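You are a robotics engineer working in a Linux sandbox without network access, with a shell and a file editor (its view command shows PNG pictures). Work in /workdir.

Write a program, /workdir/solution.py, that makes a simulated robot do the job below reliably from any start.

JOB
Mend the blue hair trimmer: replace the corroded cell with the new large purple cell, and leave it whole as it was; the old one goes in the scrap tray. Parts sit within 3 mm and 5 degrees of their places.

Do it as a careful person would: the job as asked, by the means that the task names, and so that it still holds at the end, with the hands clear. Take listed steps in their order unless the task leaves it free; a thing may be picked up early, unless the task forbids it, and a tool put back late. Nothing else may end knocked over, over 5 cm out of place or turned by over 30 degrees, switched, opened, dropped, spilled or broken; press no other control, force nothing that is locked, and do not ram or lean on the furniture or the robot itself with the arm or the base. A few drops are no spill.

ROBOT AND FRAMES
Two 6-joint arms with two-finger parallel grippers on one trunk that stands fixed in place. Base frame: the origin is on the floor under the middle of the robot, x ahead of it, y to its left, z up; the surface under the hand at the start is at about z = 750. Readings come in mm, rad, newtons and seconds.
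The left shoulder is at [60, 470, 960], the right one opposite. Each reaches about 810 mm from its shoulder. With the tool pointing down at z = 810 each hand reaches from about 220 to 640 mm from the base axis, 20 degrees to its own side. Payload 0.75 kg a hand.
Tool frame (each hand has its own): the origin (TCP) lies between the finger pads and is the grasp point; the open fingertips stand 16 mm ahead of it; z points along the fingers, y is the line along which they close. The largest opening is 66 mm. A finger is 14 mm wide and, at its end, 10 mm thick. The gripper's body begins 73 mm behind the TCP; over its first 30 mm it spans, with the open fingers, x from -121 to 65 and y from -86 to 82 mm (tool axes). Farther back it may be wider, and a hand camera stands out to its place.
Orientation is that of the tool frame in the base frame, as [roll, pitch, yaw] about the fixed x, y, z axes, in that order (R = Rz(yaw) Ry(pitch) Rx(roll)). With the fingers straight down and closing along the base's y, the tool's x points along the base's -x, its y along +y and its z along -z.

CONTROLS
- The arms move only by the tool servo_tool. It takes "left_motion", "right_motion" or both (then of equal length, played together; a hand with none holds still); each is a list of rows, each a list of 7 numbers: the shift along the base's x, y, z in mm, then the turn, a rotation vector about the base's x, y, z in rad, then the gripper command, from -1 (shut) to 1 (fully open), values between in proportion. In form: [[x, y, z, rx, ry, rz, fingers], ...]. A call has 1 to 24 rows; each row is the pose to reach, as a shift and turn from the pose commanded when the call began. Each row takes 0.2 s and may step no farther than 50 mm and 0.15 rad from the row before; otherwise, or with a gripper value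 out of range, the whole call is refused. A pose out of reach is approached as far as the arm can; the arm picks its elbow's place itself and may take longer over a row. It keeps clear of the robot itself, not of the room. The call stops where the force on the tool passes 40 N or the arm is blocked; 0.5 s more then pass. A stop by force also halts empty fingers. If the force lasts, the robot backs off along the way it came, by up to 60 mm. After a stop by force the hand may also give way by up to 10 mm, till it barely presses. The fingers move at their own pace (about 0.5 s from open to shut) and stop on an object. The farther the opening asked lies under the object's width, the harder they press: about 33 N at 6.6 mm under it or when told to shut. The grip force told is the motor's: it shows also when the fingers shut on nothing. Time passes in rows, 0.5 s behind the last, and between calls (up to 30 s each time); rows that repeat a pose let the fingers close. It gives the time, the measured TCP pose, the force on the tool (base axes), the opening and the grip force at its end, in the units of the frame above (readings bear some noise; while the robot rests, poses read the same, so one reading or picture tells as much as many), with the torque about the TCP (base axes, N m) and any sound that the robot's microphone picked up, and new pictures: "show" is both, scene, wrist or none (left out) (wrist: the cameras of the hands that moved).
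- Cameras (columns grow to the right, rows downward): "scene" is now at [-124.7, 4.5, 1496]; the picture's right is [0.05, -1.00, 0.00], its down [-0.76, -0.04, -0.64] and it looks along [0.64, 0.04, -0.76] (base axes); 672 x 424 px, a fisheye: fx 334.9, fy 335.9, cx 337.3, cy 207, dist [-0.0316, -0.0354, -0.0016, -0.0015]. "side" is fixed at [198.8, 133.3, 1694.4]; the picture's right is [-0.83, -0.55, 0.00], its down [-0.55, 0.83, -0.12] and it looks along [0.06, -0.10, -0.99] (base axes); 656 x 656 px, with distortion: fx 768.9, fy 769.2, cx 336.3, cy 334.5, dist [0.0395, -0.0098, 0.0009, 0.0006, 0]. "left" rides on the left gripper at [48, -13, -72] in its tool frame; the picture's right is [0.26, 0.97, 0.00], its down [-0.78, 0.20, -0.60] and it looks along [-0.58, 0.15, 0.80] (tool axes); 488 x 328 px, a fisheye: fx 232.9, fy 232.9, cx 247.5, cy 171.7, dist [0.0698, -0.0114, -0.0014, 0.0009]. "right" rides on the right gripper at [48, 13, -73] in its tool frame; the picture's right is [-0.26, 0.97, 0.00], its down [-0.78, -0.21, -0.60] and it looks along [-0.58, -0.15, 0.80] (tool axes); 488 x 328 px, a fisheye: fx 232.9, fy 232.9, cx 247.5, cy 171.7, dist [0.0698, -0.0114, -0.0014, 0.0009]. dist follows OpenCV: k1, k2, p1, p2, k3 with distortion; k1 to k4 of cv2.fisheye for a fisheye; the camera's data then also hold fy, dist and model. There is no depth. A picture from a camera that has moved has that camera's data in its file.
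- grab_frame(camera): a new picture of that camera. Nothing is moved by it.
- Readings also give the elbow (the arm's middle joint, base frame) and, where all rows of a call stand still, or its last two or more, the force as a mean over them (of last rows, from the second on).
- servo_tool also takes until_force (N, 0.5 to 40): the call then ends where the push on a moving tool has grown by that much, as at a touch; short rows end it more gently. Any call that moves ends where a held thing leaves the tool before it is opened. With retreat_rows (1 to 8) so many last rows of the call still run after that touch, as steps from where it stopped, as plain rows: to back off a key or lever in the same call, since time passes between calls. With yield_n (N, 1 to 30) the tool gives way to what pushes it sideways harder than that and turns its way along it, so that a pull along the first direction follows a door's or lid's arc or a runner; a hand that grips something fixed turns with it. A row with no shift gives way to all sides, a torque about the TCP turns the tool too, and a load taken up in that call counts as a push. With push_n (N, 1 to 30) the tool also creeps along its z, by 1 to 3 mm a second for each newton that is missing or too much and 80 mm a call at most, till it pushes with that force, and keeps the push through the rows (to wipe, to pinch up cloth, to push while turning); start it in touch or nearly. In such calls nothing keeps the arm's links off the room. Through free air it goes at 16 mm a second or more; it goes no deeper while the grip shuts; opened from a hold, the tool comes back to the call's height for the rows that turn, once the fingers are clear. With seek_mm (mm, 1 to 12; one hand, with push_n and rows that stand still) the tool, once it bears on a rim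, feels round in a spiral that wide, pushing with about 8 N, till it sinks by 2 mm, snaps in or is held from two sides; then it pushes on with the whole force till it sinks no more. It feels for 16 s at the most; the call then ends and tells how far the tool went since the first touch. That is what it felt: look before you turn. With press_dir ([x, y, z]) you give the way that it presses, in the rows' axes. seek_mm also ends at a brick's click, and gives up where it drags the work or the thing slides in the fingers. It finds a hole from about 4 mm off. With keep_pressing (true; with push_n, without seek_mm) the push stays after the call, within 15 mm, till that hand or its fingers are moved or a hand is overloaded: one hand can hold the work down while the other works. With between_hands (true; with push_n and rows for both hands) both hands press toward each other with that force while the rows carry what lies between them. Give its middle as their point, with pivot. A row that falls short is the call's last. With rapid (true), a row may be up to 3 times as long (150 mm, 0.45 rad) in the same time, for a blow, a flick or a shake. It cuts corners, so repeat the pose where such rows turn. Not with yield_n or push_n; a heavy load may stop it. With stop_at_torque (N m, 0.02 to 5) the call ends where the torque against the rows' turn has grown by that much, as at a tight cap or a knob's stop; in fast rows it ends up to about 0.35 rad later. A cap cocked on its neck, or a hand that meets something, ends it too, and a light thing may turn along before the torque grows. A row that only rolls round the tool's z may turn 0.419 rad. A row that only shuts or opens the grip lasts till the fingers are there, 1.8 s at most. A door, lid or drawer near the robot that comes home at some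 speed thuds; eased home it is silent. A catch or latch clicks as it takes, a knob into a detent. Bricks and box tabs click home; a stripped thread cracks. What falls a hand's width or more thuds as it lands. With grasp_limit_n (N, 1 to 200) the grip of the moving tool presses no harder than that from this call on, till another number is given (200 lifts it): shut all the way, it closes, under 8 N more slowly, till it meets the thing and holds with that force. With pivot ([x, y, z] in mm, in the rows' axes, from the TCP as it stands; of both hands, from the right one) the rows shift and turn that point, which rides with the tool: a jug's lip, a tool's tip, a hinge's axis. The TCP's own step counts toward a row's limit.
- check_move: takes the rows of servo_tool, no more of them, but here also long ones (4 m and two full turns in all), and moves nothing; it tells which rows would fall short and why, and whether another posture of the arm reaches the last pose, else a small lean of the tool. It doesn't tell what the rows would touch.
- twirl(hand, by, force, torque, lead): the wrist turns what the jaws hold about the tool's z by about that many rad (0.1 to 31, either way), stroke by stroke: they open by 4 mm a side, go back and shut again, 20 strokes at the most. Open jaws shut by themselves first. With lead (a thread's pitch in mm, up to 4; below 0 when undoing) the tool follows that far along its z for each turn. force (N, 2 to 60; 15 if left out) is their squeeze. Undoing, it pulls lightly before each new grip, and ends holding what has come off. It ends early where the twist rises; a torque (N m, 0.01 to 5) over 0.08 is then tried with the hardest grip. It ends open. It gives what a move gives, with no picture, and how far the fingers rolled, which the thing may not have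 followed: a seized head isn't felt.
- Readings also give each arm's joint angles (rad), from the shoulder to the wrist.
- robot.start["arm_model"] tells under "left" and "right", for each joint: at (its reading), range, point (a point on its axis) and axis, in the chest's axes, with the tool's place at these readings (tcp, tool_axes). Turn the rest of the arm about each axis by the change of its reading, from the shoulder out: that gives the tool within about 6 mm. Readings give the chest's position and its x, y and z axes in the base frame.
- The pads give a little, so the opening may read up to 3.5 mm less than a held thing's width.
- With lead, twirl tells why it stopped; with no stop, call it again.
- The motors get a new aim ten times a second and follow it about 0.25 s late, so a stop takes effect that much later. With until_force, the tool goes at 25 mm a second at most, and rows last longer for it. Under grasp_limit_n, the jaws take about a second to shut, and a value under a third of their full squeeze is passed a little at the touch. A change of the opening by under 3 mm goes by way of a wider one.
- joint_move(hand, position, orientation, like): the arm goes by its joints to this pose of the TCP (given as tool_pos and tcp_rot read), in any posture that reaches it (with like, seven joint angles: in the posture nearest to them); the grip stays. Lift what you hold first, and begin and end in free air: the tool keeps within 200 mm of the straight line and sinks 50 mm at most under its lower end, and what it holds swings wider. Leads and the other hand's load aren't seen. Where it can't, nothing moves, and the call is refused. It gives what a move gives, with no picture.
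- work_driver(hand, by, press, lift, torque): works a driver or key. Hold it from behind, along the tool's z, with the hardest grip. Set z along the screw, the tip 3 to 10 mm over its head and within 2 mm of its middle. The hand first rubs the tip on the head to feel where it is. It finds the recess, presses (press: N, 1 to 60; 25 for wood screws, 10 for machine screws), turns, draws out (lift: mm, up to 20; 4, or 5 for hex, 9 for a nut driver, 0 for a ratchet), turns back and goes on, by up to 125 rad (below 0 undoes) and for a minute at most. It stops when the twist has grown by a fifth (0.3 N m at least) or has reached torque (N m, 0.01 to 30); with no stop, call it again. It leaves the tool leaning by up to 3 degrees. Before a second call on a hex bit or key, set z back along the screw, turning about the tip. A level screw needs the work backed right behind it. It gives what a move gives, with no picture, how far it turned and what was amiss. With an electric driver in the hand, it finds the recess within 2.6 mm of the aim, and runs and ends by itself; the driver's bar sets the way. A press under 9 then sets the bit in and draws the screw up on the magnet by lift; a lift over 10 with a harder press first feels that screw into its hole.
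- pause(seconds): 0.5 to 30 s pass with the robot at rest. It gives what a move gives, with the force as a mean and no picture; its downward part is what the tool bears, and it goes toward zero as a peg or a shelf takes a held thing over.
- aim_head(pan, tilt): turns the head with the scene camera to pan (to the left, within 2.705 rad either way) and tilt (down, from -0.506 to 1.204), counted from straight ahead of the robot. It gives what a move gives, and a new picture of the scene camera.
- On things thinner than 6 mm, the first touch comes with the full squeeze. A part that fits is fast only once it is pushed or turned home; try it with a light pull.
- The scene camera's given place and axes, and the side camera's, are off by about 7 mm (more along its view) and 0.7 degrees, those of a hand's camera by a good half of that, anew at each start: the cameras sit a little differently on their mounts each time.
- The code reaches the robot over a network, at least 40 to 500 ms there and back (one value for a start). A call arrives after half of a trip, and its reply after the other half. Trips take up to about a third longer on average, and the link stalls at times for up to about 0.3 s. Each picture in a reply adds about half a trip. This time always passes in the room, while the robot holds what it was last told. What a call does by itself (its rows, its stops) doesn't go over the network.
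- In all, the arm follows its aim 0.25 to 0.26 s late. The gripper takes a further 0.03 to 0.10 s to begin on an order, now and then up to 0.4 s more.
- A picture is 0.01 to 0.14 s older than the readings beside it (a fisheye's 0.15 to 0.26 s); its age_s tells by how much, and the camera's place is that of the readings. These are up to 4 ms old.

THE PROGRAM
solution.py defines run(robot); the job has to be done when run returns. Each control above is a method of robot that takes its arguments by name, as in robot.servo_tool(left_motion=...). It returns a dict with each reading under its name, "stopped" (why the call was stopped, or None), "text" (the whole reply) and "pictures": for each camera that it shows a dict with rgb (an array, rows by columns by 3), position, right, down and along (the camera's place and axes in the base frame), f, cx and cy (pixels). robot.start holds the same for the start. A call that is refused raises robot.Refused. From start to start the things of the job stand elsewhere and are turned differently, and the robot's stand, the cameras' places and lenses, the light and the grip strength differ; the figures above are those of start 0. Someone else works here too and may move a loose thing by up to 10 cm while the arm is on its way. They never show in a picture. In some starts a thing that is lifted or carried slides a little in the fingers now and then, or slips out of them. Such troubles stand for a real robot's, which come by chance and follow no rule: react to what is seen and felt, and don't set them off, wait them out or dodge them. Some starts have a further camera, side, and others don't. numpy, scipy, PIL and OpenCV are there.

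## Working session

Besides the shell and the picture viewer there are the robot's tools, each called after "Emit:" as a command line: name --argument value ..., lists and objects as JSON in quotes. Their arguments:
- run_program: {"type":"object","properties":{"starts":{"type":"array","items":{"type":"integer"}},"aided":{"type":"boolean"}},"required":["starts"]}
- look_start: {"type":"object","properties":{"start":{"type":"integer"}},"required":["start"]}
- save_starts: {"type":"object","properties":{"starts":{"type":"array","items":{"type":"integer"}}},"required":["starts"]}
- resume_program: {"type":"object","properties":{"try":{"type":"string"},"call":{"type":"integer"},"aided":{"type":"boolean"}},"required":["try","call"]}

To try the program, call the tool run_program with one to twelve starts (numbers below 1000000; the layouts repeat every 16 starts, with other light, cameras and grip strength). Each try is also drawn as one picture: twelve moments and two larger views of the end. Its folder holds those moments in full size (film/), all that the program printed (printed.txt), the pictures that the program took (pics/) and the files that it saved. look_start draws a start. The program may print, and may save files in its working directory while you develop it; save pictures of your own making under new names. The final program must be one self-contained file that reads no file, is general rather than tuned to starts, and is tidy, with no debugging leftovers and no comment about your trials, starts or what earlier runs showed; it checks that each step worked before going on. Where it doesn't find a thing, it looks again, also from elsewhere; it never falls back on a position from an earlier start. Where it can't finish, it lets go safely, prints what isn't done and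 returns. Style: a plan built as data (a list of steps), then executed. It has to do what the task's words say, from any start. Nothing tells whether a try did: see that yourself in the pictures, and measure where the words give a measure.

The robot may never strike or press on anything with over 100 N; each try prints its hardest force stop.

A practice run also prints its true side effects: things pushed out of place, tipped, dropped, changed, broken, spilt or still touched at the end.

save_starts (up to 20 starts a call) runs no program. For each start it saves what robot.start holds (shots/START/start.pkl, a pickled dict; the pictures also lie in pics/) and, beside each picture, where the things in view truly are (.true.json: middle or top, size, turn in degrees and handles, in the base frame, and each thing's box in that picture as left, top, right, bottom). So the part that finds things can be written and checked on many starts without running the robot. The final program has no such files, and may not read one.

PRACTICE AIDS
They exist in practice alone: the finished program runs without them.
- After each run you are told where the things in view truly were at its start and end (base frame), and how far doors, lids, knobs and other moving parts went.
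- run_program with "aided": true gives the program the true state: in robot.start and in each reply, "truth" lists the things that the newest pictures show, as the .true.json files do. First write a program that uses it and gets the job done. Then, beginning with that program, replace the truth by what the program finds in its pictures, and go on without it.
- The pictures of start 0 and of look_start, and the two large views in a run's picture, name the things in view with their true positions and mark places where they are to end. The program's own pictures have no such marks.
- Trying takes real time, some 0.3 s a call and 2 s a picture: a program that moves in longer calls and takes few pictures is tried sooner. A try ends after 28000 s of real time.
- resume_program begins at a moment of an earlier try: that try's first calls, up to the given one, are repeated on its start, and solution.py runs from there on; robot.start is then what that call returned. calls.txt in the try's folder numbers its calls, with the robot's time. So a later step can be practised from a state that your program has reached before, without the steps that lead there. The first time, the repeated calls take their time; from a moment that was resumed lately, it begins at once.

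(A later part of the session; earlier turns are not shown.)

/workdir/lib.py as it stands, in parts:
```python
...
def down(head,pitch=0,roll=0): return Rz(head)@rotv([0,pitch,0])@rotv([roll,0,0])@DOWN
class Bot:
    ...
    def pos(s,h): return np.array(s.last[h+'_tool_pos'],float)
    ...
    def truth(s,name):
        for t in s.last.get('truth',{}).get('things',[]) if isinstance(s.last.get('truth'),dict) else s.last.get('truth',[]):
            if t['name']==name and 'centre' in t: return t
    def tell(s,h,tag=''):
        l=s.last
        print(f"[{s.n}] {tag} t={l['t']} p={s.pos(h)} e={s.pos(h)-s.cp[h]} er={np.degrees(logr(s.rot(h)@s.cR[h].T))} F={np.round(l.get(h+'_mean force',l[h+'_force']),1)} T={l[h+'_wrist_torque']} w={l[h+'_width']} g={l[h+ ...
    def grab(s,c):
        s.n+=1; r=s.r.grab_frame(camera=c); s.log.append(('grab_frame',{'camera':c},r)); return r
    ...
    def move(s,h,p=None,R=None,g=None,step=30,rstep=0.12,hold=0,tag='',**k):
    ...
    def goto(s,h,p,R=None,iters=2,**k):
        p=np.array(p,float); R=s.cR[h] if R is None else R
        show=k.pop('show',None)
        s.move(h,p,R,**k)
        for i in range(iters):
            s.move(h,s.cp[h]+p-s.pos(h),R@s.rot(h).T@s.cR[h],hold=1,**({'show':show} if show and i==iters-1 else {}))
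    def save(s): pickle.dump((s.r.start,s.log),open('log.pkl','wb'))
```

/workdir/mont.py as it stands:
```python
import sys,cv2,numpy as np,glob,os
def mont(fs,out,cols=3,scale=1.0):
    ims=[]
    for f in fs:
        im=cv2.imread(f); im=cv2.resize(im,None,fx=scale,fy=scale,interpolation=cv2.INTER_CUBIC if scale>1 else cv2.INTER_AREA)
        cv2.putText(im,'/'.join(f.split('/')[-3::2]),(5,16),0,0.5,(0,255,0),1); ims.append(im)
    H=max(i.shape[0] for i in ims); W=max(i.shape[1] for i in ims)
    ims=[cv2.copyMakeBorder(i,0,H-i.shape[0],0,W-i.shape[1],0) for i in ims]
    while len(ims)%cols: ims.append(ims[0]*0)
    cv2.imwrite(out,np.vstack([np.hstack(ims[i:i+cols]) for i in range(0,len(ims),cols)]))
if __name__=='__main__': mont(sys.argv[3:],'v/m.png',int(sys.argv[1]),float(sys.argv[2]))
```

View /workdir/v/m.png

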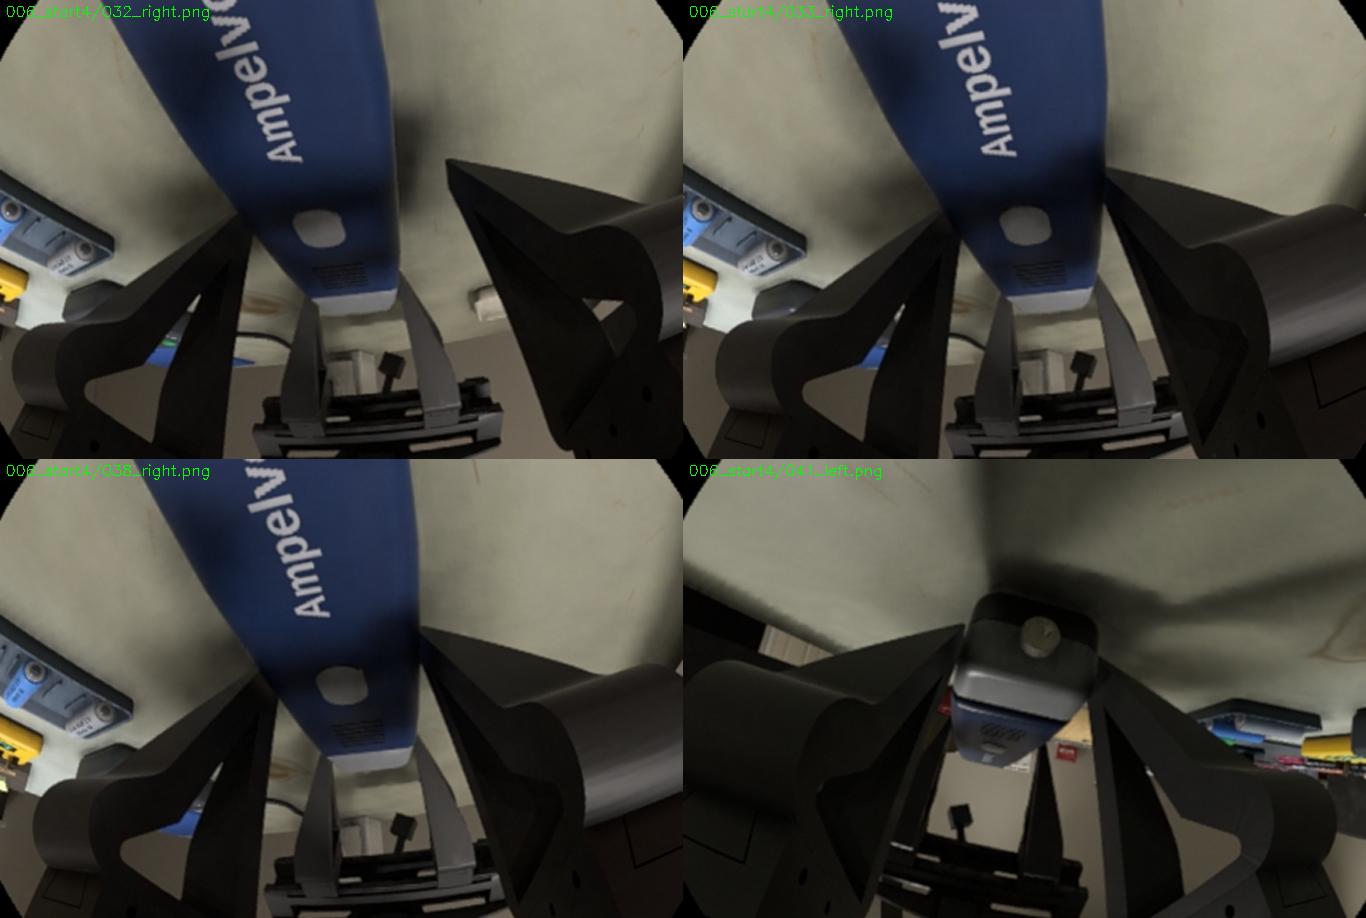

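```bash
cd /workdir; cat > solution.py <<'E'
import sys; sys.path.insert(0,'/workdir')
from lib import *
def tr(b):
    a,c=b.truth('large trimmer shell'),b.truth('blue trimmer cover')
    if a and c: print('     shell',a['centre'],a['yaw'],a['tilt'],'cover',c['centre'],c['yaw'],c['tilt'])
def run(robot):
    b=Bot(robot)
    c=np.array([351,21,764.]); yaw=np.radians(-104)
    ax=np.array([np.cos(yaw),np.sin(yaw),0]); ay=np.array([-ax[1],ax[0],0]); up=np.array([0,0,1.])
    b.g['left']=-1
    h='right'
    R=down(yaw+np.pi,-0.45)
    p=c-ax*15+ay*9
    b.goto(h,p+up*50,R,g=1)
    p[2]=791
    b.goto(h,p,R,iters=3,show='both'); tr(b)
    b.move(h,g=-1,hold=3,show='both',tag='grip'); tr(b)
    p0=b.cp[h].copy()
    for i in range(3):
        b.move(h,b.cp[h]+ax*10,step=3,hold=1,show='wrist',tag='slide'); b.tell('left'); tr(b)
    b.move(h,p0)
    for i in range(6):
        b.move(h,b.cp[h]+[0,0,8],step=3,hold=1,show='wrist',tag='lift'); b.tell('left'); tr(b)
    b.grab('left')
    b.grab('side')
    b.save()
E
```

```text
(no output)
```

Emit:
resume_program --try "runs/005_start4" --call 13 --aided true

```text
start 4: the program ran to its end; ended at 52 s after 20 calls; force stops 0; side effects: tr body is still touched; tr cover is still touched; picture: runs/007_start4/film.png
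truly, at the start (base frame, mm): large trimmer shell middle [353.0, 22.0, 764.0], turned -104.0 degrees; large purple cell middle [251.0, -60.0, 759.0], turned 76.0 degrees; blue trimmer cover middle [349.0, 5.0, 769.0], turned -104.0 degrees; scrap tray top [280.0, -185.0, 754.0], turned -90.0 degrees; scrap tray middle [280.0, -185.0, 762.0], turned -90.0 degrees; new parts tray middle [275.0, 220.0, 756.0], turned -90.0 degrees; flux brush middle [468.0, -253.0, 754.0], turned -92.0 degrees; flux tin lid middle [534.0, -248.0, 768.0], turned 90.0 degrees; brass wool pot middle [534.0, -168.0, 766.0], turned 90.0 degrees; flux tin middle [534.0, -248.0, 761.0], turned 90.0 degrees; battery cell middle [505.0, 4.0, 759.0], turned -180.0 degrees; charger button middle [558.0, 120.0, 775.0], slid to -0.0 (shut 0.0, open 1.0); battery cell middle [505.0, -80.0, 759.0], turned -180.0 degrees; computer mouse middle [535.0, -350.0, 772.0], turned 174.0 degrees; cordless soldering iron middle [604.0, -200.0, 784.0], turned 90.0 degrees; battery cell middle [505.0, -38.0, 759.0], turned -180.0 degrees
truly, at the end (base frame, mm): large trimmer shell middle [354.0, 15.0, 773.0], turned -107.0 degrees; large purple cell middle [251.0, -60.0, 759.0], turned 76.0 degrees; blue trimmer cover middle [349.0, -1.0, 780.0], turned -107.0 degrees; scrap tray top [280.0, -185.0, 754.0], turned -90.0 degrees; battery cell middle [505.0, 4.0, 759.0], turned -180.0 degrees; battery cell middle [505.0, -38.0, 759.0], turned -180.0 degrees; new parts tray middle [275.0, 220.0, 756.0], turned -90.0 degrees; spare cell tray middle [505.0, -40.0, 754.0], turned 90.0 degrees; battery cell middle [505.0, -80.0, 759.0], turned -180.0 degrees; charger button middle [558.0, 120.0, 775.0],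 slid to -0.0 (shut 0.0, open 1.0); cell charger middle [570.0, 90.0, 768.0], turned -90.0 degrees; cell charger cord middle [534.0, 235.0, 757.0]; cell charger spring contact middle [587.0, 112.0, 780.0], slid to -0.6 (shut -1.0, open 2.0); scrap tray middle [280.0, -185.0, 762.0], turned -90.0 degrees; brass wool pot middle [534.0, -168.0, 766.0], turned 90.0 degrees; cell charger plug middle [525.0, 327.0, 806.0], turned 0.0 degrees
truly, parts that move: charger button slides from 0 (shut) to 1 (open) mm: -0 at the start, -0 to -0 on the way, -0 at the end; cell charger spring contact slides from -1 (shut) to 2 (open) mm: -0.6 at the start, -0.6 to -0.6 on the way, -0.6 at the end
.4 stop=None []
     shell [340.0, 10.0, 764.0] -108.0 1 cover [334.0, -7.0, 770.0] -108.0 1
[12]  t=40.4 p=[360.3  17.9 773. ] e=[ 13.35 -14.61  -2.6 ] er=[-0.54 -0.23 -1.17] F=[ -2.2 -12.9   1.2] T=[1.05, -0.47, 0.01] w=47.1 g=18.9 stop=None []
[13] lift t=42.1 p=[361.  18. 774.] e=[ 14.05 -14.51  -9.6 ] er=[-0.91 -0.04 -1.07] F=[-1.  -8.3 -2.8] T=[1.3, -0.66, 0.04] w=46.8 g=18.9 stop=None []
[13]  t=42.1 p=[376.1 102.  768.9] e=[ 3.8  5.5 -2.3] er=[0.3  0.28 0.71] F=[0.7 5.1 2.2] T=[-1.26, 0.52, -0.22] w=40.6 g=20.5 stop=None []
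     shell [357.0, 22.0, 765.0] -107.0 0 cover [352.0, 6.0, 770.0] -107.0 0
[14] lift t=43.8 p=[360.6  18.1 774.7] e=[ 13.65 -14.41 -16.9 ] er=[-1.23  0.32 -1.3 ] F=[ 0.9 -4.7 -5. ] T=[1.71, -0.77, -0.04] w=46.8 g=18.2 stop=None []
[14]  t=43.8 p=[375.9 101.8 769.1] e=[ 3.6  5.3 -2.1] er=[0.25 0.55 0.76] F=[-0.8  5.3  1.2] T=[-1.6, 0.68, -0.21] w=40.6 g=20.9 stop=None []
     shell [357.0, 22.0, 766.0] -107.0 1 cover [352.0, 5.0, 771.0] -107.0 1
[15] lift t=45.5 p=[359.6  16.8 776.5] e=[ 12.65 -15.71 -23.1 ] er=[-1.6   0.74 -1.45] F=[ 2.8 -3.9 -8.1] T=[1.86, -0.8, -0.06] w=46.8 g=18.5 stop=None []
[15]  t=45.5 p=[375.4 100.9 769.7] e=[ 3.1  4.4 -1.5] er=[0.01 0.82 1.08] F=[-0.7  5.4  2.3] T=[-1.98, 0.73, -0.19] w=40.6 g=20.6 stop=None []
     shell [356.0, 21.0, 767.0] -107.0 2 cover [351.0, 4.0, 773.0] -107.0 2
[16] lift t=47.2 p=[358.2  15.  778.5] e=[ 11.25 -17.51 -29.1 ] er=[-2.3   1.25 -1.61] F=[  2.   -2.8 -11.3] T=[1.94, -0.86, -0.14] w=46.8 g=18.3 stop=None []
[16]  t=47.2 p=[374.3  99.3 770.8] e=[ 2.   2.8 -0.4] er=[-0.27  1.13  1.24] F=[-1.2  4.3  4.9] T=[-2.23, 0.85, -0.15] w=40.5 g=19.9 stop=None []
     shell [355.0, 19.0, 769.0] -107.0 3 cover [350.0, 2.0, 776.0] -107.0 3
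[17] lift t=48.9 p=[357.2  13.  780.3] e=[ 10.25 -19.51 -35.3 ] er=[-2.86  1.61 -1.64] F=[  3.8  -1.8 -12.9] T=[1.77, -0.81, -0.09] w=46.8 g=18.8 stop=None []
[17]  t=48.9 p=[374.1  98.5 771.3] e=[1.8 2.  0.1] er=[-0.29  1.31  1.25] F=[-1.8  4.8  5.2] T=[-2.26, 0.87, -0.12] w=40.4 g=19.3 stop=None []
     shell [354.0, 17.0, 771.0] -107.0 3 cover [349.0, 0.0, 777.0] -107.0 3
[18] lift t=50.7 p=[356.7  11.6 781.7] e=[  9.75 -20.91 -41.9 ] er=[-3.58  2.02 -1.68] F=[  4.1  -1.4 -15.6] T=[1.93, -0.84, -0.15] w=46.8 g=18.5 stop=None []
[18]  t=50.7 p=[374.2  98.3 771.7] e=[1.9 1.8 0.5] er=[-0.37  1.49  1.32] F=[-1.1  5.8  6.3] T=[-2.43, 0.97, -0.18] w=40.1 g=19.4 stop=None []
     shell [354.0, 15.0, 772.0] -107.0 4 cover [349.0, -1.0, 779.0] -107.0 4
```

```bash
cd /workdir; cut -c1-200 runs/007_start4/printed.txt | head -26
```

```text
[1]  t=24.1 p=[366.   28.6 814.5] e=[ 2.64 -4.78  0.5 ] er=[ 0.13  0.05 -0.75] F=[-4.7 -8.4  2.2] T=[0.81, -0.24, 0.02] w=66.1 g=0.0 stop=None []
[2]  t=25.3 p=[368.7  30.9 814.4] e=[ 7.98 -7.25  0.9 ] er=[-0.04  0.07 -1.67] F=[ -3.8 -10.1   4.8] T=[0.96, -0.11, 0.03] w=66.1 g=0.2 stop=None []
[3]  t=26.6 p=[368.   32.  814.4] e=[12.62 -8.63  1.3 ] er=[-0.08  0.38 -2.44] F=[-3.4 -9.4  4.2] T=[1.09, -0.1, -0.06] w=66.1 g=0.1 stop=None []
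[4]  t=27.6 p=[373.8  37.9 810.7] e=[10.44  4.52 19.7 ] er=[ 2.27 -1.29 -0.69] F=[-2.4 -6.9 13.1] T=[1.7, -0.41, 0.15] w=66.1 g=0.1 stop=None []
[5]  t=28.9 p=[372.3  36.8 804.2] e=[19.38  7.95 32.9 ] er=[ 3.94 -2.39 -1.69] F=[ -2.3 -10.1  18.9] T=[2.51, -0.69, 0.15] w=66.1 g=0.0 stop=None []
[6]  t=30.1 p=[360.4  26.3 773.5] e=[16.42  0.87 15.4 ] er=[ 1.9  -1.58 -1.25] F=[-0.1 -4.9 12.1] T=[0.76, -0.29, 0.03] w=65.8 g=0.0 stop=None []
[7]  t=31.3 p=[360.5  26.2 773.6] e=[13.55 -6.31 -2.  ] er=[ 0.07 -0.65 -0.89] F=[6.  3.3 4.6] T=[0.0, -0.13, 0.12] w=65.5 g=0.1 stop=None []
     shell [365.0, 27.0, 764.0] -104.0 0 cover [361.0, 11.0, 770.0] -104.0 0
[8] grip t=33.3 p=[360.9  24.5 773.2] e=[13.95 -8.01 -2.4 ] er=[-0.21 -0.58 -0.77] F=[ 2.9 -1.1  3.4] T=[0.19, -0.59, -0.02] w=48.2 g=22.0 stop=None []
     shell [357.0, 28.0, 764.0] -110.0 0 cover [351.0, 12.0, 770.0] -110.0 0
[9] slide t=35.4 p=[356.   19.  773.2] e=[11.47 -3.81 -2.4 ] er=[ 0.16 -0.24 -1.27] F=[5.9 4.2 4.3] T=[-0.07, -0.22, -0.08] w=48.1 g=21.4 stop=None []
[9]  t=35.4 p=[373.9 100.7 768.8] e=[ 1.6  4.2 -2.4] er=[0.52 0.7  0.8 ] F=[-1.2  3.5  3.1] T=[-0.12, 0.24, -0.06] w=41.5 g=21.9 stop=None []
     shell [352.0, 23.0, 764.0] -110.0 0 cover [346.0, 7.0, 770.0] -110.0 0
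[10] slide t=37.3 p=[349.7  11.7 773.3] e=[ 7.59 -1.4  -2.3 ] er=[ 0.29  0.26 -1.68] F=[5.2 5.6 1.1] T=[-0.13, -0.06, -0.14] w=47.6 g=19.6 stop=None []
[10]  t=37.3 p=[367.2  94.7 768.8] e=[-5.1 -1.8 -2.4] er=[ 0.47  0.71 -0.24] F=[-1.5 -0.8  0.8] T=[-0.03, 0.05, 0.08] w=41.1 g=20.9 stop=None []
     shell [346.0, 16.0, 764.0] -109.0 1 cover [340.0, 0.0, 770.0] -109.0 1
[11] slide t=39.3 p=[344.2   5.3 773. ] e=[ 4.51  1.9  -2.6 ] er=[ 0.41  0.29 -1.31] F=[6.4 9.  0.7] T=[-0.09, -0.01, -0.11] w=47.8 g=20.4 stop=None []
[11]  t=39.3 p=[361.1  89.2 768.9] e=[-11.2  -7.3  -2.3] er=[ 0.53  0.69 -1.04] F=[-2.9 -3.9  0.1] T=[-0.03, 0.05, 0.09] w=41.0 g=20.4 stop=None []
     shell [340.0, 10.0, 764.0] -108.0 1 cover [334.0, -7.0, 770.0] -108.0 1
[12]  t=40.4 p=[360.3  17.9 773. ] e=[ 13.35 -14.61  -2.6 ] er=[-0.54 -0.23 -1.17] F=[ -2.2 -12.9   1.2] T=[1.05, -0.47, 0.01] w=47.1 g=18.9 stop=None []
[13] lift t=42.1 p=[361.  18. 774.] e=[ 14.05 -14.51  -9.6 ] er=[-0.91 -0.04 -1.07] F=[-1.  -8.3 -2.8] T=[1.3, -0.66, 0.04] w=46.8 g=18.9 stop=None []
[13]  t=42.1 p=[376.1 102.  768.9] e=[ 3.8  5.5 -2.3] er=[0.3  0.28 0.71] F=[0.7 5.1 2.2] T=[-1.26, 0.52, -0.22] w=40.6 g=20.5 stop=None []
     shell [357.0, 22.0, 765.0] -107.0 0 cover [352.0, 6.0, 770.0] -107.0 0
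[14] lift t=43.8 p=[360.6  18.1 774.7] e=[ 13.65 -14.41 -16.9 ] er=[-1.23  0.32 -1.3 ] F=[ 0.9 -4.7 -5. ] T=[1.71, -0.77, -0.04] w=46.8 g=18.2 stop=None []
[14]  t=43.8 p=[375.9 101.8 769.1] e=[ 3.6  5.3 -2.1] er=[0.25 0.55 0.76] F=[-0.8  5.3  1.2] T=[-1.6, 0.68, -0.21] w=40.6 g=20.9 stop=None []
     shell [357.0, 22.0, 766.0] -107.0 1 cover [352.0, 5.0, 771.0] -107.0 1
```

```bash
cd /workdir; cat > solution.py <<'E'
import sys; sys.path.insert(0,'/workdir')
from lib import *
def tr(b):
    a,c=b.truth('large trimmer shell'),b.truth('blue trimmer cover')
    if a and c: print('     shell',a['centre'],a['yaw'],a['tilt'],'cover',c['centre'],c['yaw'],c['tilt'])
def run(robot):
    b=Bot(robot)
    t=b.truth('large trimmer shell'); c=np.array(t['centre']); yaw=np.radians(t['yaw'])
    ax=np.array([np.cos(yaw),np.sin(yaw),0]); ay=np.array([-ax[1],ax[0],0]); up=np.array([0,0,1.])
    h='left'
    R=down(yaw,-0.8)
    p=c-ax*78+up*7
    b.move(h,p+up*100-ax*30,R,hold=2)
    b.goto(h,p+up*40,R,iters=1)
    b.goto(h,p,R,show='wrist')
    b.move(h,g=-1,hold=3,show='both',tag='grip'); tr(b)
    h='right'
    R=down(yaw,0.3)
    p=c-ax*10+up*22
    b.move(h,[330,-200,950],down(yaw),hold=2)
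    b.move(h,p+up*60+ax*60,R,hold=2)
    b.goto(h,p+up*30,R,g=-0.3,show='both')
    for i in range(8):
        b.move(h,b.cp[h]+[0,0,-5],step=3,hold=2,tag='touch')
        if b.last[h+'_mean force'][2]>7: break
    z0=b.pos(h)[2]
    b.move(h,b.cp[h]+[0,0,30],hold=1)
    b.move(h,g=1,hold=1)
    p[2]=z0-9
    b.goto(h,p+up*10,R,iters=1)
    b.goto(h,p,R,show='both'); tr(b)
    b.move(h,g=-1,hold=3,show='both',tag='grip'); tr(b)
    for i in range(8):
        b.move(h,b.cp[h]+[0,0,8],step=3,hold=2,show='wrist',tag='lift'); b.tell('left'); tr(b)
    b.grab('left')
    b.grab('side')
    b.save()
E
```

```text
(no output)
```

Emit:
run_program --starts '[13]' --aided true

```text
start 13: the program ran to its end; ended at 58 s after 35 calls; force stops 0; side effects: tr body is still touched; tr cover is still touched; picture: runs/008_start13/film.png
truly, at the start (base frame, mm): large trimmer shell middle [388.0, -22.0, 764.0], turned -84.0 degrees; large purple cell middle [314.0, -13.0, 759.0], turned -111.0 degrees; blue trimmer cover middle [390.0, -40.0, 769.0], turned -84.0 degrees; scrap tray top [380.0, -235.0, 754.0], turned -90.0 degrees; scrap tray middle [380.0, -235.0, 762.0], turned -90.0 degrees; new parts tray middle [375.0, 170.0, 756.0], turned -90.0 degrees; flux brush middle [568.0, -303.0, 754.0], turned -92.0 degrees; battery cell middle [605.0, -130.0, 759.0], turned -180.0 degrees; battery cell middle [605.0, -88.0, 759.0], turned -180.0 degrees; spare cell tray middle [605.0, -90.0, 754.0], turned 90.0 degrees; brass wool pot middle [634.0, -218.0, 766.0], turned 90.0 degrees; battery cell middle [605.0, -46.0, 759.0], turned -180.0 degrees; flux tin lid middle [634.0, -298.0, 768.0], turned 90.0 degrees; flux tin middle [634.0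, -298.0, 761.0], turned 90.0 degrees; charger button middle [658.0, 70.0, 775.0], slid to -0.0 (shut 0.0, open 1.0); cell charger plug middle [625.0, 277.0, 806.0], turned 0.0 degrees
truly, at the end (base frame, mm): large trimmer shell middle [382.0, -29.0, 766.0], turned -82.0 degrees; large trimmer motor middle [378.0, 3.0, 765.0], turned -82.0 degrees; switch board middle [382.0, -32.0, 766.0], turned -82.0 degrees; large purple cell middle [314.0, -13.0, 759.0], turned -111.0 degrees; blue trimmer cover middle [388.0, -44.0, 818.0], turned -81.0 degrees; corroded cell middle [389.0, -81.0, 764.0], turned -82.0 degrees; scrap tray top [380.0, -235.0, 754.0], turned -90.0 degrees; new parts tray middle [375.0, 170.0, 756.0], turned -90.0 degrees; scrap tray middle [380.0, -235.0, 762.0], turned -90.0 degrees; battery cell middle [605.0, -46.0, 759.0], turned -180.0 degrees; battery cell middle [605.0, -88.0, 759.0], turned -180.0 degrees; spare cell tray middle [605.0, -90.0, 754.0], turned 90.0 degrees; battery cell middle [605.0, -130.0, 759.0], turned -180.0 degrees; charger button middle [658.0, 70.0, 775.0], slid to -0.0 (shut 0.0, open 1.0); cell charger cord middle [634.0, 185.0, 757.0]; cell charger middle [670.0, 40.0, 768.0], turned -90.0 degrees
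truly, parts that move: charger button slides from 0 (shut) to 1 (open) mm: -0 at the start, -0 to -0 on the way, -0 at the end; cell charger spring contact slides from -1 (shut) to 2 (open) mm: -0.6 at the start, -0.6 to -0.6 on the way, -0.6 at the end
 2.38  2.6 ] er=[-0.33  1.88 -0.16] F=[-0.3 -1.4  1.9] T=[0.0, 0.1, 0.1] w=43.4 g=32.6 stop=None []
     shell [384.0, -26.0, 764.0] -81.0 1 cover [387.0, -43.0, 770.0] -81.0 1
[28] lift t=47.6 p=[380.5 -16.1 789.1] e=[ -9.26  -5.14 -21.8 ] er=[-3.04  0.98 -0.03] F=[ 1.1  3.6 -7.4] T=[0.05, -0.27, -0.19] w=44.6 g=33.0 stop=None []
[28]  t=47.6 p=[378.4  51.8 770.2] e=[-5.44  0.28  2.8 ] er=[-0.35  2.   -0.23] F=[-0.1 -1.7  2.9] T=[-0.01, 0.11, 0.12] w=43.4 g=32.6 stop=None []
     shell [381.0, -28.0, 765.0] -81.0 1 cover [384.0, -45.0, 771.0] -81.0 1
[29] lift t=49.5 p=[378.7 -17.9 790.9] e=[-11.06  -6.94 -28.  ] er=[-3.61  1.53  0.09] F=[  3.2   6.4 -11.2] T=[-0.02, -0.11, -0.15] w=45.0 g=33.1 stop=None []
[29]  t=49.5 p=[376.8  49.8 770.8] e=[-7.04 -1.72  3.4 ] er=[-0.57  1.97 -0.63] F=[-0.6 -2.2  4.6] T=[-0.06, -0.02, 0.13] w=43.3 g=32.2 stop=None []
     shell [379.0, -30.0, 767.0] -81.0 3 cover [382.0, -47.0, 774.0] -81.0 3
[30] lift t=51.5 p=[377.7 -19.  793.3] e=[-12.06  -8.04 -33.6 ] er=[-4.17  1.98  0.12] F=[  1.8   5.1 -12.7] T=[0.0, -0.17, -0.1] w=45.0 g=32.4 stop=None []
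[30]  t=51.5 p=[375.8  48.3 771.8] e=[-8.04 -3.22  4.4 ] er=[-0.6   1.85 -0.97] F=[-0.7 -3.   5.3] T=[-0.08, 0.0, 0.07] w=43.3 g=32.1 stop=None []
     shell [378.0, -32.0, 770.0] -81.0 4 cover [381.0, -48.0, 777.0] -81.0 4
[31] lift t=53.4 p=[376.8 -20.2 795. ] e=[-12.96  -9.24 -39.9 ] er=[-4.6   2.27  0.21] F=[  4.2   8.2 -14.2] T=[0.04, -0.2, -0.14] w=45.0 g=33.1 stop=None []
[31]  t=53.4 p=[374.7  46.8 772.2] e=[-9.14 -4.72  4.8 ] er=[-0.71  1.8  -1.1 ] F=[-0.7 -3.4  5.2] T=[-0.12, -0.04, 0.09] w=43.3 g=32.4 stop=None []
     shell [377.0, -33.0, 772.0] -81.0 6 cover [380.0, -49.0, 779.0] -81.0 6
[32] lift t=55.4 p=[376.8 -20.5 797.6] e=[-12.96  -9.54 -45.3 ] er=[-4.92  2.58  0.13] F=[  4.3   8.  -15.2] T=[0.03, -0.12, -0.13] w=45.0 g=32.8 stop=None []
[32]  t=55.4 p=[374.7  46.2 772.9] e=[-9.14 -5.32  5.5 ] er=[-0.78  1.47 -1.4 ] F=[-0.7 -3.4  6. ] T=[-0.14, -0.03, 0.08] w=43.3 g=32.3 stop=None []
     shell [377.0, -33.0, 775.0] -81.0 8 cover [380.0, -49.0, 783.0] -81.0 8
[33] lift t=57.3 p=[384.5 -16.  832.7] e=[ -5.26  -5.04 -18.2 ] er=[-2.73  0.74  0.  ] F=[ 0.6  0.6 -3.1] T=[0.11, -0.06, -0.04] w=45.0 g=32.6 stop=None ['heard: pop']
[33]  t=57.3 p=[380.7  51.7 772.3] e=[-3.14  0.18  4.9 ] er=[-0.52  1.09 -1.09] F=[ 0.4 -0.8  0.6] T=[-0.24, 0.01, -0.04] w=42.9 g=31.2 stop=None ['heard: pop']
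     shell [382.0, -29.0, 766.0] -82.0 2 cover [388.0, -44.0, 817.0] -81.0 6
```

```bash
cd /workdir; cut -c1-200 runs/008_start13/printed.txt | head -36 | tail -31
```

```text
[6]  t=10.1 p=[380.   55.5 770.1] e=[-3.84  3.98  2.7 ] er=[-0.3   1.73 -0.86] F=[-1.7  0.9  1.5] T=[-0.06, 0.07, -0.06] w=65.8 g=0.1 stop=None []
[7] grip t=12.1 p=[380.7  55.  770. ] e=[-3.14  3.48  2.6 ] er=[-0.02  1.31 -0.79] F=[-1.   1.4  1.1] T=[-0.04, 0.03, -0.12] w=43.3 g=33.0 stop=None []
     shell [383.0, -25.0, 764.0] -81.0 0 cover [386.0, -42.0, 770.0] -81.0 0
[8]  t=16.1 p=[ 329.8 -200.1  946.8] e=[-0.2 -0.1 -3.2] er=[-1.84  0.53  0.19] F=[3.7 3.2 0.1] T=[-0.08, 0.06, 0.02] w=66.0 g=0.1 stop=None []
[9]  t=18.5 p=[389.2 -74.5 848.1] e=[-4.03 -2.77  2.1 ] er=[-2.   -0.12 -0.06] F=[-2.8 -2.6  0.3] T=[-0.13, 0.07, 0.04] w=66.0 g=0.0 stop=None []
[10]  t=20.0 p=[381.8 -13.4 816.8] e=[-5.15 -1.35  0.8 ] er=[-1.48 -0.13 -0.31] F=[-4.6 -4.6  0.4] T=[0.09, -0.08, -0.03] w=23.3 g=0.0 stop=None []
[11]  t=21.2 p=[387.6 -10.8 814.8] e=[-4.51 -0.09 -0.4 ] er=[-1.75 -0.36 -0.34] F=[-1.3 -0.7  0.2] T=[-0.09, 0.05, 0.03] w=23.3 g=0.0 stop=None []
[12]  t=22.4 p=[388.1 -11.8 814.2] e=[-3.36  0.16 -2.2 ] er=[-1.81 -0.34 -0.36] F=[ 1.7  2.2 -0.2] T=[0.02, -0.08, 0.0] w=23.3 g=0.1 stop=None []
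[13] touch t=24.3 p=[388.6 -12.1 813.3] e=[-2.86 -0.14  1.9 ] er=[-1.75 -0.33 -0.25] F=[0.9 1.1 1.3] T=[-0.12, 0.06, 0.04] w=23.3 g=0.1 stop=None []
[14] touch t=25.9 p=[388.8 -11.7 808.8] e=[-2.66  0.26  2.4 ] er=[-1.74 -0.39 -0.15] F=[ 0.  -0.2  1.7] T=[-0.13, 0.07, 0.06] w=23.3 g=0.1 stop=None []
[15] touch t=27.5 p=[389.6 -11.8 805.1] e=[-1.86  0.16  3.7 ] er=[-1.63 -0.43 -0.28] F=[0.6 0.5 1.7] T=[-0.11, 0.07, 0.05] w=23.3 g=0.0 stop=None []
[16] touch t=29.1 p=[389.1 -12.7 799.5] e=[-2.36 -0.74  3.1 ] er=[-1.64 -0.31 -0.24] F=[0.7 0.9 2.2] T=[-0.1, 0.1, 0.07] w=23.3 g=0.0 stop=None []
[17] touch t=30.7 p=[389.9 -12.5 799.4] e=[-1.56 -0.54  8.  ] er=[-1.33 -0.51 -0.32] F=[-2.2 -3.4  9. ] T=[-0.17, 0.23, 0.11] w=23.5 g=0.8 stop=None []
[18]  t=31.9 p=[386.3 -17.3 806.1] e=[ -5.16  -5.34 -15.3 ] er=[-2.65  0.58 -0.33] F=[ 2.1  2.9 -3. ] T=[0.13, -0.06, -0.04] w=23.2 g=0.1 stop=None []
[19]  t=33.7 p=[386.4 -17.6 808.1] e=[ -5.06  -5.64 -13.3 ] er=[-2.65  0.52 -0.35] F=[ 2.3  2.8 -2.4] T=[0.15, -0.08, -0.04] w=66.1 g=0.0 stop=None []
[20]  t=34.7 p=[384.  -15.3 800.4] e=[-2.95 -3.25  0.  ] er=[-1.63  0.14  0.12] F=[-2.2 -1.8  1.6] T=[-0.04, 0.09, 0.04] w=66.1 g=0.0 stop=None []
[21]  t=36.0 p=[385.4 -11.3 799.5] e=[-4.51 -2.49 -0.9 ] er=[-2.12 -0.1  -0.26] F=[-1.8 -3.6  1.4] T=[-0.15, 0.09, 0.04] w=66.1 g=0.0 stop=None []
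[22]  t=37.0 p=[385.7 -12.6 795.6] e=[-1.25 -0.55  5.2 ] er=[-0.83 -0.28 -0.38] F=[0.2 0.2 1.8] T=[0.02, 0.07, -0.03] w=66.1 g=0.0 stop=None []
[23]  t=38.2 p=[385.4 -12.6 788.7] e=[-2.81 -1.09  3.5 ] er=[-1.51 -0.39 -0.07] F=[-0.7  0.3  2.1] T=[-0.1, 0.11, 0.08] w=66.1 g=0.0 stop=None []
[24]  t=39.4 p=[387.4 -12.6 788.5] e=[-2.36 -1.64  1.6 ] er=[-1.64 -0.31 -0.25] F=[0.  0.6 1.3] T=[-0.12, 0.1, 0.06] w=66.1 g=0.1 stop=None []
     shell [384.0, -25.0, 764.0] -81.0 0 cover [386.0, -42.0, 770.0] -81.0 0
[25] grip t=41.5 p=[385.6 -11.8 787.8] e=[-4.16 -0.84  0.9 ] er=[-1.53 -0.3  -0.07] F=[0.7 1.2 3.1] T=[-0.28, 0.08, 0.06] w=44.7 g=33.1 stop=None []
     shell [387.0, -23.0, 764.0] -81.0 0 cover [390.0, -40.0, 770.0] -81.0 0
[26] lift t=43.6 p=[384.8 -12.2 787.7] e=[-4.96 -1.24 -7.2 ] er=[-1.61 -0.03 -0.04] F=[-0.1  1.3 -0.3] T=[0.29, -0.19, -0.09] w=44.7 g=32.9 stop=None []
[26]  t=43.6 p=[383.   55.9 769.9] e=[-0.84  4.38  2.5 ] er=[-0.17  1.54 -0.19] F=[0.4 0.1 1.6] T=[-0.02, 0.05, 0.03] w=43.4 g=32.7 stop=None []
     shell [386.0, -24.0, 764.0] -81.0 0 cover [389.0, -41.0, 770.0] -81.0 0
[27] lift t=45.7 p=[382.9 -14.  788.2] e=[ -6.86  -3.04 -14.7 ] er=[-2.17  0.4   0.11] F=[ 3.   5.5 -4.3] T=[0.2, -0.26, -0.14] w=44.6 g=32.9 stop=None []
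[27]  t=45.7 p=[381.   53.9 770. ] e=[-2.84  2.38  2.6 ] er=[-0.33  1.88 -0.16] F=[-0.3 -1.4  1.9] T=[0.0, 0.1, 0.1] w=43.4 g=32.6 stop=None []
     shell [384.0, -26.0, 764.0] -81.0 1 cover [387.0, -43.0, 770.0] -81.0 1
[28] lift t=47.6 p=[380.5 -16.1 789.1] e=[ -9.26  -5.14 -21.8 ] er=[-3.04  0.98 -0.03] F=[ 1.1  3.6 -7.4] T=[0.05, -0.27, -0.19] w=44.6 g=33.0 stop=None []
[28]  t=47.6 p=[378.4  51.8 770.2] e=[-5.44  0.28  2.8 ] er=[-0.35  2.   -0.23] F=[-0.1 -1.7  2.9] T=[-0.01, 0.11, 0.12] w=43.4 g=32.6 stop=None []
```

```bash
cd /workdir; cat > solution.py <<'E'
import sys; sys.path.insert(0,'/workdir')
from lib import *
def run(robot):
    b=Bot(robot)
    c=np.array([382,-29,764.]); yaw=np.radians(-82)
    ax=np.array([np.cos(yaw),np.sin(yaw),0]); ay=np.array([-ax[1],ax[0],0]); up=np.array([0,0,1.])
    b.g['left']=-1; b.g['right']=-1
    h='right'
    b.move(h,b.cp[h]+up*40+ax*40)
    b.move(h,[330,-300,930],show='both')
    h='left'
    b.move(h,g=1,hold=2,show='wrist')
    b.move(h,b.cp[h]+up*60,show='wrist')
    b.grab('side')
    for t in b.log[-1][2]['truth']: print(t)
    for x,z,hd,pt in [(-20,60,0,0),(20,60,0,-0.2),(20,40,0,-0.1),(50,45,0,-0.2),(90,45,0,-0.2),(50,60,0.7,-0.3),(50,60,1.3,-0.3),(50,50,-0.7,-0.3),(50,120,0,-0.2),(0,150,0,-0.1)]:
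        b.goto(h,c+ax*x+up*z,down(yaw+hd,pt),iters=1,show='wrist')
    for t in b.last['truth']: print(t)
    b.save()
E
```

```text
(no output)
```

Emit:
resume_program --try "runs/008_start13" --call 33 --aided true

```text
start 13: the program ran to its end; ended at 98 s after 25 calls; force stops 0; side effects: tr cover is still touched; picture: runs/009_start13/film.png
truly, at the start (base frame, mm): large trimmer shell middle [388.0, -22.0, 764.0], turned -84.0 degrees; large purple cell middle [314.0, -13.0, 759.0], turned -111.0 degrees; blue trimmer cover middle [390.0, -40.0, 769.0], turned -84.0 degrees; scrap tray top [380.0, -235.0, 754.0], turned -90.0 degrees; scrap tray middle [380.0, -235.0, 762.0], turned -90.0 degrees; new parts tray middle [375.0, 170.0, 756.0], turned -90.0 degrees; flux brush middle [568.0, -303.0, 754.0], turned -92.0 degrees; battery cell middle [605.0, -130.0, 759.0], turned -180.0 degrees; battery cell middle [605.0, -88.0, 759.0], turned -180.0 degrees; spare cell tray middle [605.0, -90.0, 754.0], turned 90.0 degrees; brass wool pot middle [634.0, -218.0, 766.0], turned 90.0 degrees; battery cell middle [605.0, -46.0, 759.0], turned -180.0 degrees; flux tin lid middle [634.0, -298.0, 768.0], turned 90.0 degrees; flux tin middle [634.0, -298.0, 761.0], turned 90.0 degrees; charger button middle [658.0, 70.0, 775.0], slid to -0.0 (shut 0.0, open 1.0); cell charger plug middle [625.0, 277.0, 806.0], turned 0.0 degrees
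truly, at the end (base frame, mm): large trimmer shell middle [381.0, -27.0, 764.0], turned -82.0 degrees; large trimmer motor middle [377.0, 4.0, 763.0], turned -82.0 degrees; switch board middle [382.0, -30.0, 764.0], turned -82.0 degrees; large purple cell middle [314.0, -13.0, 759.0], turned -111.0 degrees; blue trimmer cover middle [339.0, -326.0, 932.0], turned -82.0 degrees; corroded cell middle [389.0, -79.0, 763.0], turned -82.0 degrees; scrap tray top [380.0, -235.0, 754.0], turned -90.0 degrees; scrap tray middle [380.0, -235.0, 762.0], turned -90.0 degrees; new parts tray middle [375.0, 170.0, 756.0], turned -90.0 degrees; battery cell middle [605.0, -46.0, 759.0], turned -180.0 degrees; battery cell middle [605.0, -88.0, 759.0], turned -180.0 degrees; spare cell tray middle [605.0, -90.0, 754.0], turned 90.0 degrees; battery cell middle [605.0, -130.0, 759.0], turned -180.0 degrees; flux brush middle [568.0, -303.0, 754.0], turned -92.0 degrees; charger button middle [658.0, 70.0, 775.0], slid to -0.0 (shut 0.0, open 1.0); cell charger middle [670.0, 40.0, 768.0], turned -90.0 degrees
truly, parts that move: charger button slides from 0 (shut) to 1 (open) mm: -0 at the start, -0 to -0 on the way, -0 at the end; cell charger spring contact slides from -1 (shut) to 2 (open) mm: -0.6 at the start, -0.6 to -0.6 on the way, -0.6 at the end
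 0.37] F=[ 3.7 -4.8 -0.7] T=[0.07, 0.07, 0.0] w=65.6 g=0.2 stop=None []
[25]  t=97.8 p=[381.9 -27.4 921.9] e=[-12.5 103.5   7.4] er=[-1.77 -0.59 -0.02] F=[-5.3  7.2 -0.8] T=[-0.13, -0.02, 0.02] w=65.6 g=0.0 stop=None []
{'name': 'large trimmer shell', 'centre': [381.0, -27.0, 764.0], 'size': [188.0, 46.0, 28.0], 'yaw': -82.0, 'tilt': 0, 'foot_top_z': [750.0, 778.0]}
{'name': 'large trimmer motor', 'centre': [377.0, 4.0, 763.0], 'size': [44.0, 27.0, 20.0], 'yaw': -82.0, 'tilt': 0, 'foot_top_z': [753.0, 773.0]}
{'name': 'switch board', 'centre': [382.0, -30.0, 764.0], 'size': [20.0, 28.0, 13.0], 'yaw': -82.0, 'tilt': 0, 'foot_top_z': [758.0, 771.0]}
{'name': 'large purple cell', 'centre': [314.0, -13.0, 759.0], 'size': [65.0, 18.0, 18.0], 'yaw': -111.0, 'tilt': 0, 'foot_top_z': [750.0, 768.0]}
{'name': 'blue trimmer cover', 'centre': [339.0, -326.0, 932.0], 'size': [153.0, 46.0, 19.0], 'yaw': -82.0, 'tilt': 3, 'foot_top_z': [917.0, 946.0]}
{'name': 'corroded cell', 'centre': [389.0, -79.0, 763.0], 'size': [65.0, 18.0, 18.0], 'yaw': -82.0, 'tilt': 0, 'foot_top_z': [754.0, 772.0]}
{'name': 'scrap tray', 'top': [380.0, -235.0, 754.0], 'size': [106.0, 82.0], 'yaw': -90.0}
{'name': 'scrap tray', 'centre': [380.0, -235.0, 762.0], 'size': [116.0, 92.0, 24.0], 'yaw': -90.0, 'tilt': 0, 'foot_top_z': [750.0, 774.0]}
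{'name': 'new parts tray', 'centre': [375.0, 170.0, 756.0], 'size': [70.0, 96.0, 12.0], 'yaw': -90.0, 'tilt': 0, 'foot_top_z': [750.0, 762.0]}
{'name': 'battery cell', 'centre': [605.0, -46.0, 759.0], 'size': [44.0, 14.0, 14.0], 'yaw': -180.0, 'tilt': 15, 'foot_top_z': [750.0, 767.0]}
{'name': 'battery cell', 'centre': [605.0, -88.0, 759.0], 'size': [44.0, 14.0, 14.0], 'yaw': -180.0, 'tilt': 15, 'foot_top_z': [750.0, 767.0]}
{'name': 'spare cell tray', 'centre': [605.0, -90.0, 754.0], 'size': [116.0, 68.0, 9.0], 'yaw': 90.0, 'tilt': 0, 'foot_top_z': [750.0, 759.0]}
{'name': 'battery cell', 'centre': [605.0, -130.0, 759.0], 'size': [44.0, 14.0, 14.0], 'yaw': -180.0, 'tilt': 15, 'foot_top_z': [750.0, 767.0]}
{'name': 'flux brush', 'centre': [568.0, -303.0, 754.0], 'size': [136.0, 12.0, 8.0], 'yaw': -92.0, 'tilt': 0, 'foot_top_z': [750.0, 758.0]}
{'name': 'charger button', 'centre': [658.0, 70.0, 775.0], 'handles': [[658.0, 70.0, 776.0]], 'moves': 'slides', 'axis': [0.0, 0.0, -1.0], 'now': -0.0, 'shut_open': [0.0, 1.0]}
{'name': 'cell charger', 'centre': [670.0, 40.0, 768.0], 'size': [104.0, 76.0, 37.0], 'yaw': -90.0, 'tilt': 0, 'foot_top_z': [750.0, 787.0]}
```

```bash
cd /workdir; grep -E "trimmer|corroded|board|purple" runs/009_start13/printed.txt | cut -c1-300; R=runs/009_start13/pics; python3 mont.py 2 1.5 $(ls $R/*left.png | tail -10 | head -6)
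```

```text
{'name': 'large trimmer shell', 'centre': [381.0, -27.0, 764.0], 'size': [188.0, 46.0, 28.0], 'yaw': -82.0, 'tilt': 0, 'foot_top_z': [750.0, 778.0]}
{'name': 'large trimmer motor', 'centre': [377.0, 4.0, 763.0], 'size': [44.0, 27.0, 20.0], 'yaw': -82.0, 'tilt': 0, 'foot_top_z': [753.0, 773.0]}
{'name': 'switch board', 'centre': [382.0, -30.0, 764.0], 'size': [20.0, 28.0, 13.0], 'yaw': -82.0, 'tilt': 0, 'foot_top_z': [758.0, 771.0]}
{'name': 'large purple cell', 'centre': [314.0, -13.0, 759.0], 'size': [65.0, 18.0, 18.0], 'yaw': -111.0, 'tilt': 0, 'foot_top_z': [750.0, 768.0]}
{'name': 'blue trimmer cover', 'centre': [340.0, -326.0, 931.0], 'size': [153.0, 46.0, 19.0], 'yaw': -82.0, 'tilt': 4, 'foot_top_z': [916.0, 945.0]}
{'name': 'corroded cell', 'centre': [389.0, -79.0, 763.0], 'size': [65.0, 18.0, 18.0], 'yaw': -82.0, 'tilt': 0, 'foot_top_z': [754.0, 772.0]}
{'name': 'large trimmer shell', 'centre': [381.0, -27.0, 764.0], 'size': [188.0, 46.0, 28.0], 'yaw': -82.0, 'tilt': 0, 'foot_top_z': [750.0, 778.0]}
{'name': 'large trimmer motor', 'centre': [377.0, 4.0, 763.0], 'size': [44.0, 27.0, 20.0], 'yaw': -82.0, 'tilt': 0, 'foot_top_z': [753.0, 773.0]}
{'name': 'switch board', 'centre': [382.0, -30.0, 764.0], 'size': [20.0, 28.0, 13.0], 'yaw': -82.0, 'tilt': 0, 'foot_top_z': [758.0, 771.0]}
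{'name': 'large purple cell', 'centre': [314.0, -13.0, 759.0], 'size': [65.0, 18.0, 18.0], 'yaw': -111.0, 'tilt': 0, 'foot_top_z': [750.0, 768.0]}
{'name': 'blue trimmer cover', 'centre': [339.0, -326.0, 932.0], 'size': [153.0, 46.0, 19.0], 'yaw': -82.0, 'tilt': 3, 'foot_top_z': [917.0, 946.0]}
{'name': 'corroded cell', 'centre': [389.0, -79.0, 763.0], 'size': [65.0, 18.0, 18.0], 'yaw': -82.0, 'tilt': 0, 'foot_top_z': [754.0, 772.0]}
```

View /workdir/v/m.png

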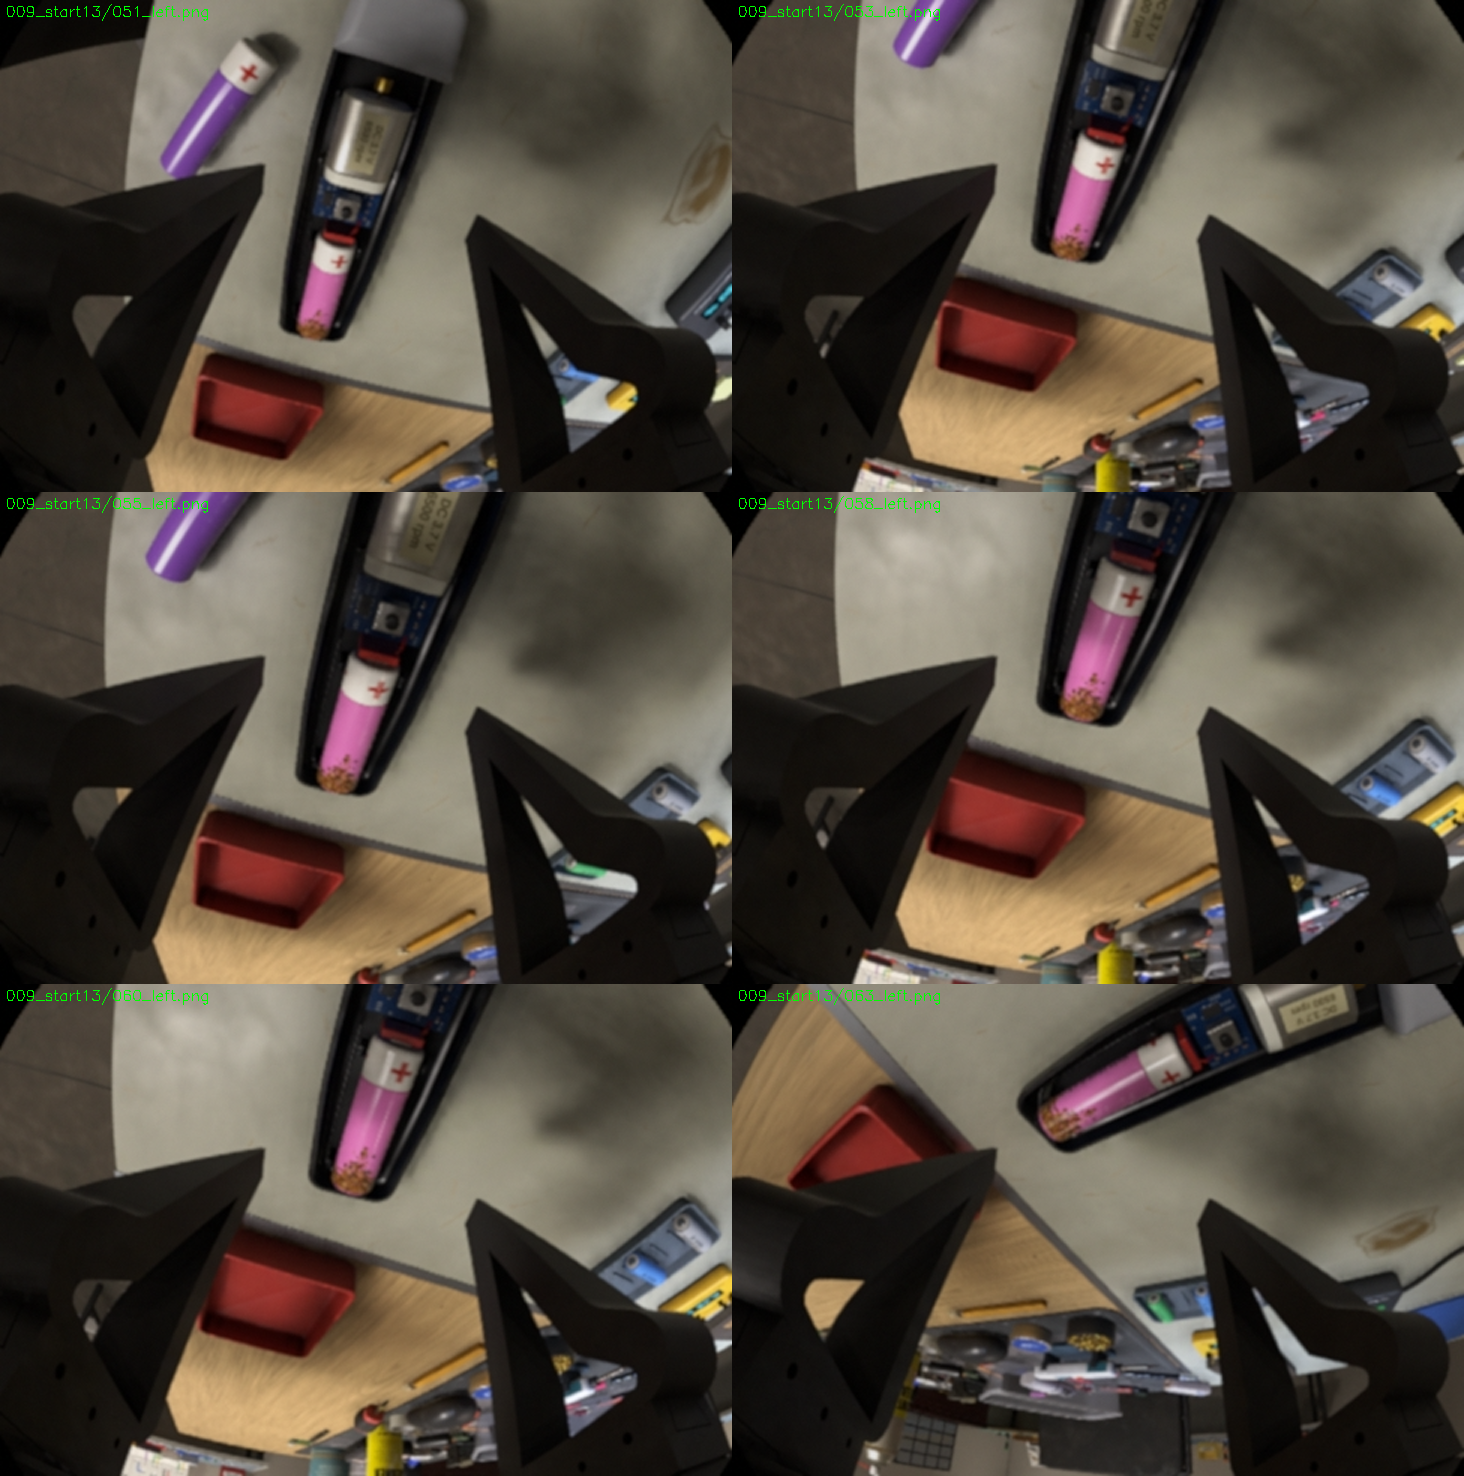

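```bash
cd /workdir; python3 - <<'E'
import cv2,glob,numpy as np
fs=sorted(glob.glob('runs/009_start13/pics/*left.png'))[-10:]
out=[]
for i,(x,y) in [(2,(170,30)),(3,(170,0)),(6,(150,0)),(7,(130,0))]:
    im=cv2.imread(fs[i]).astype(np.float32)/255
    im=(im**0.5*255).astype(np.uint8)
    out.append(cv2.resize(im[y:y+180,x:x+220],None,fx=3,fy=3,interpolation=cv2.INTER_CUBIC))
cv2.imwrite('v/m.png',np.vstack([np.hstack(out[:2]),np.hstack(out[2:])]))
E
```

```text
(no output)
```

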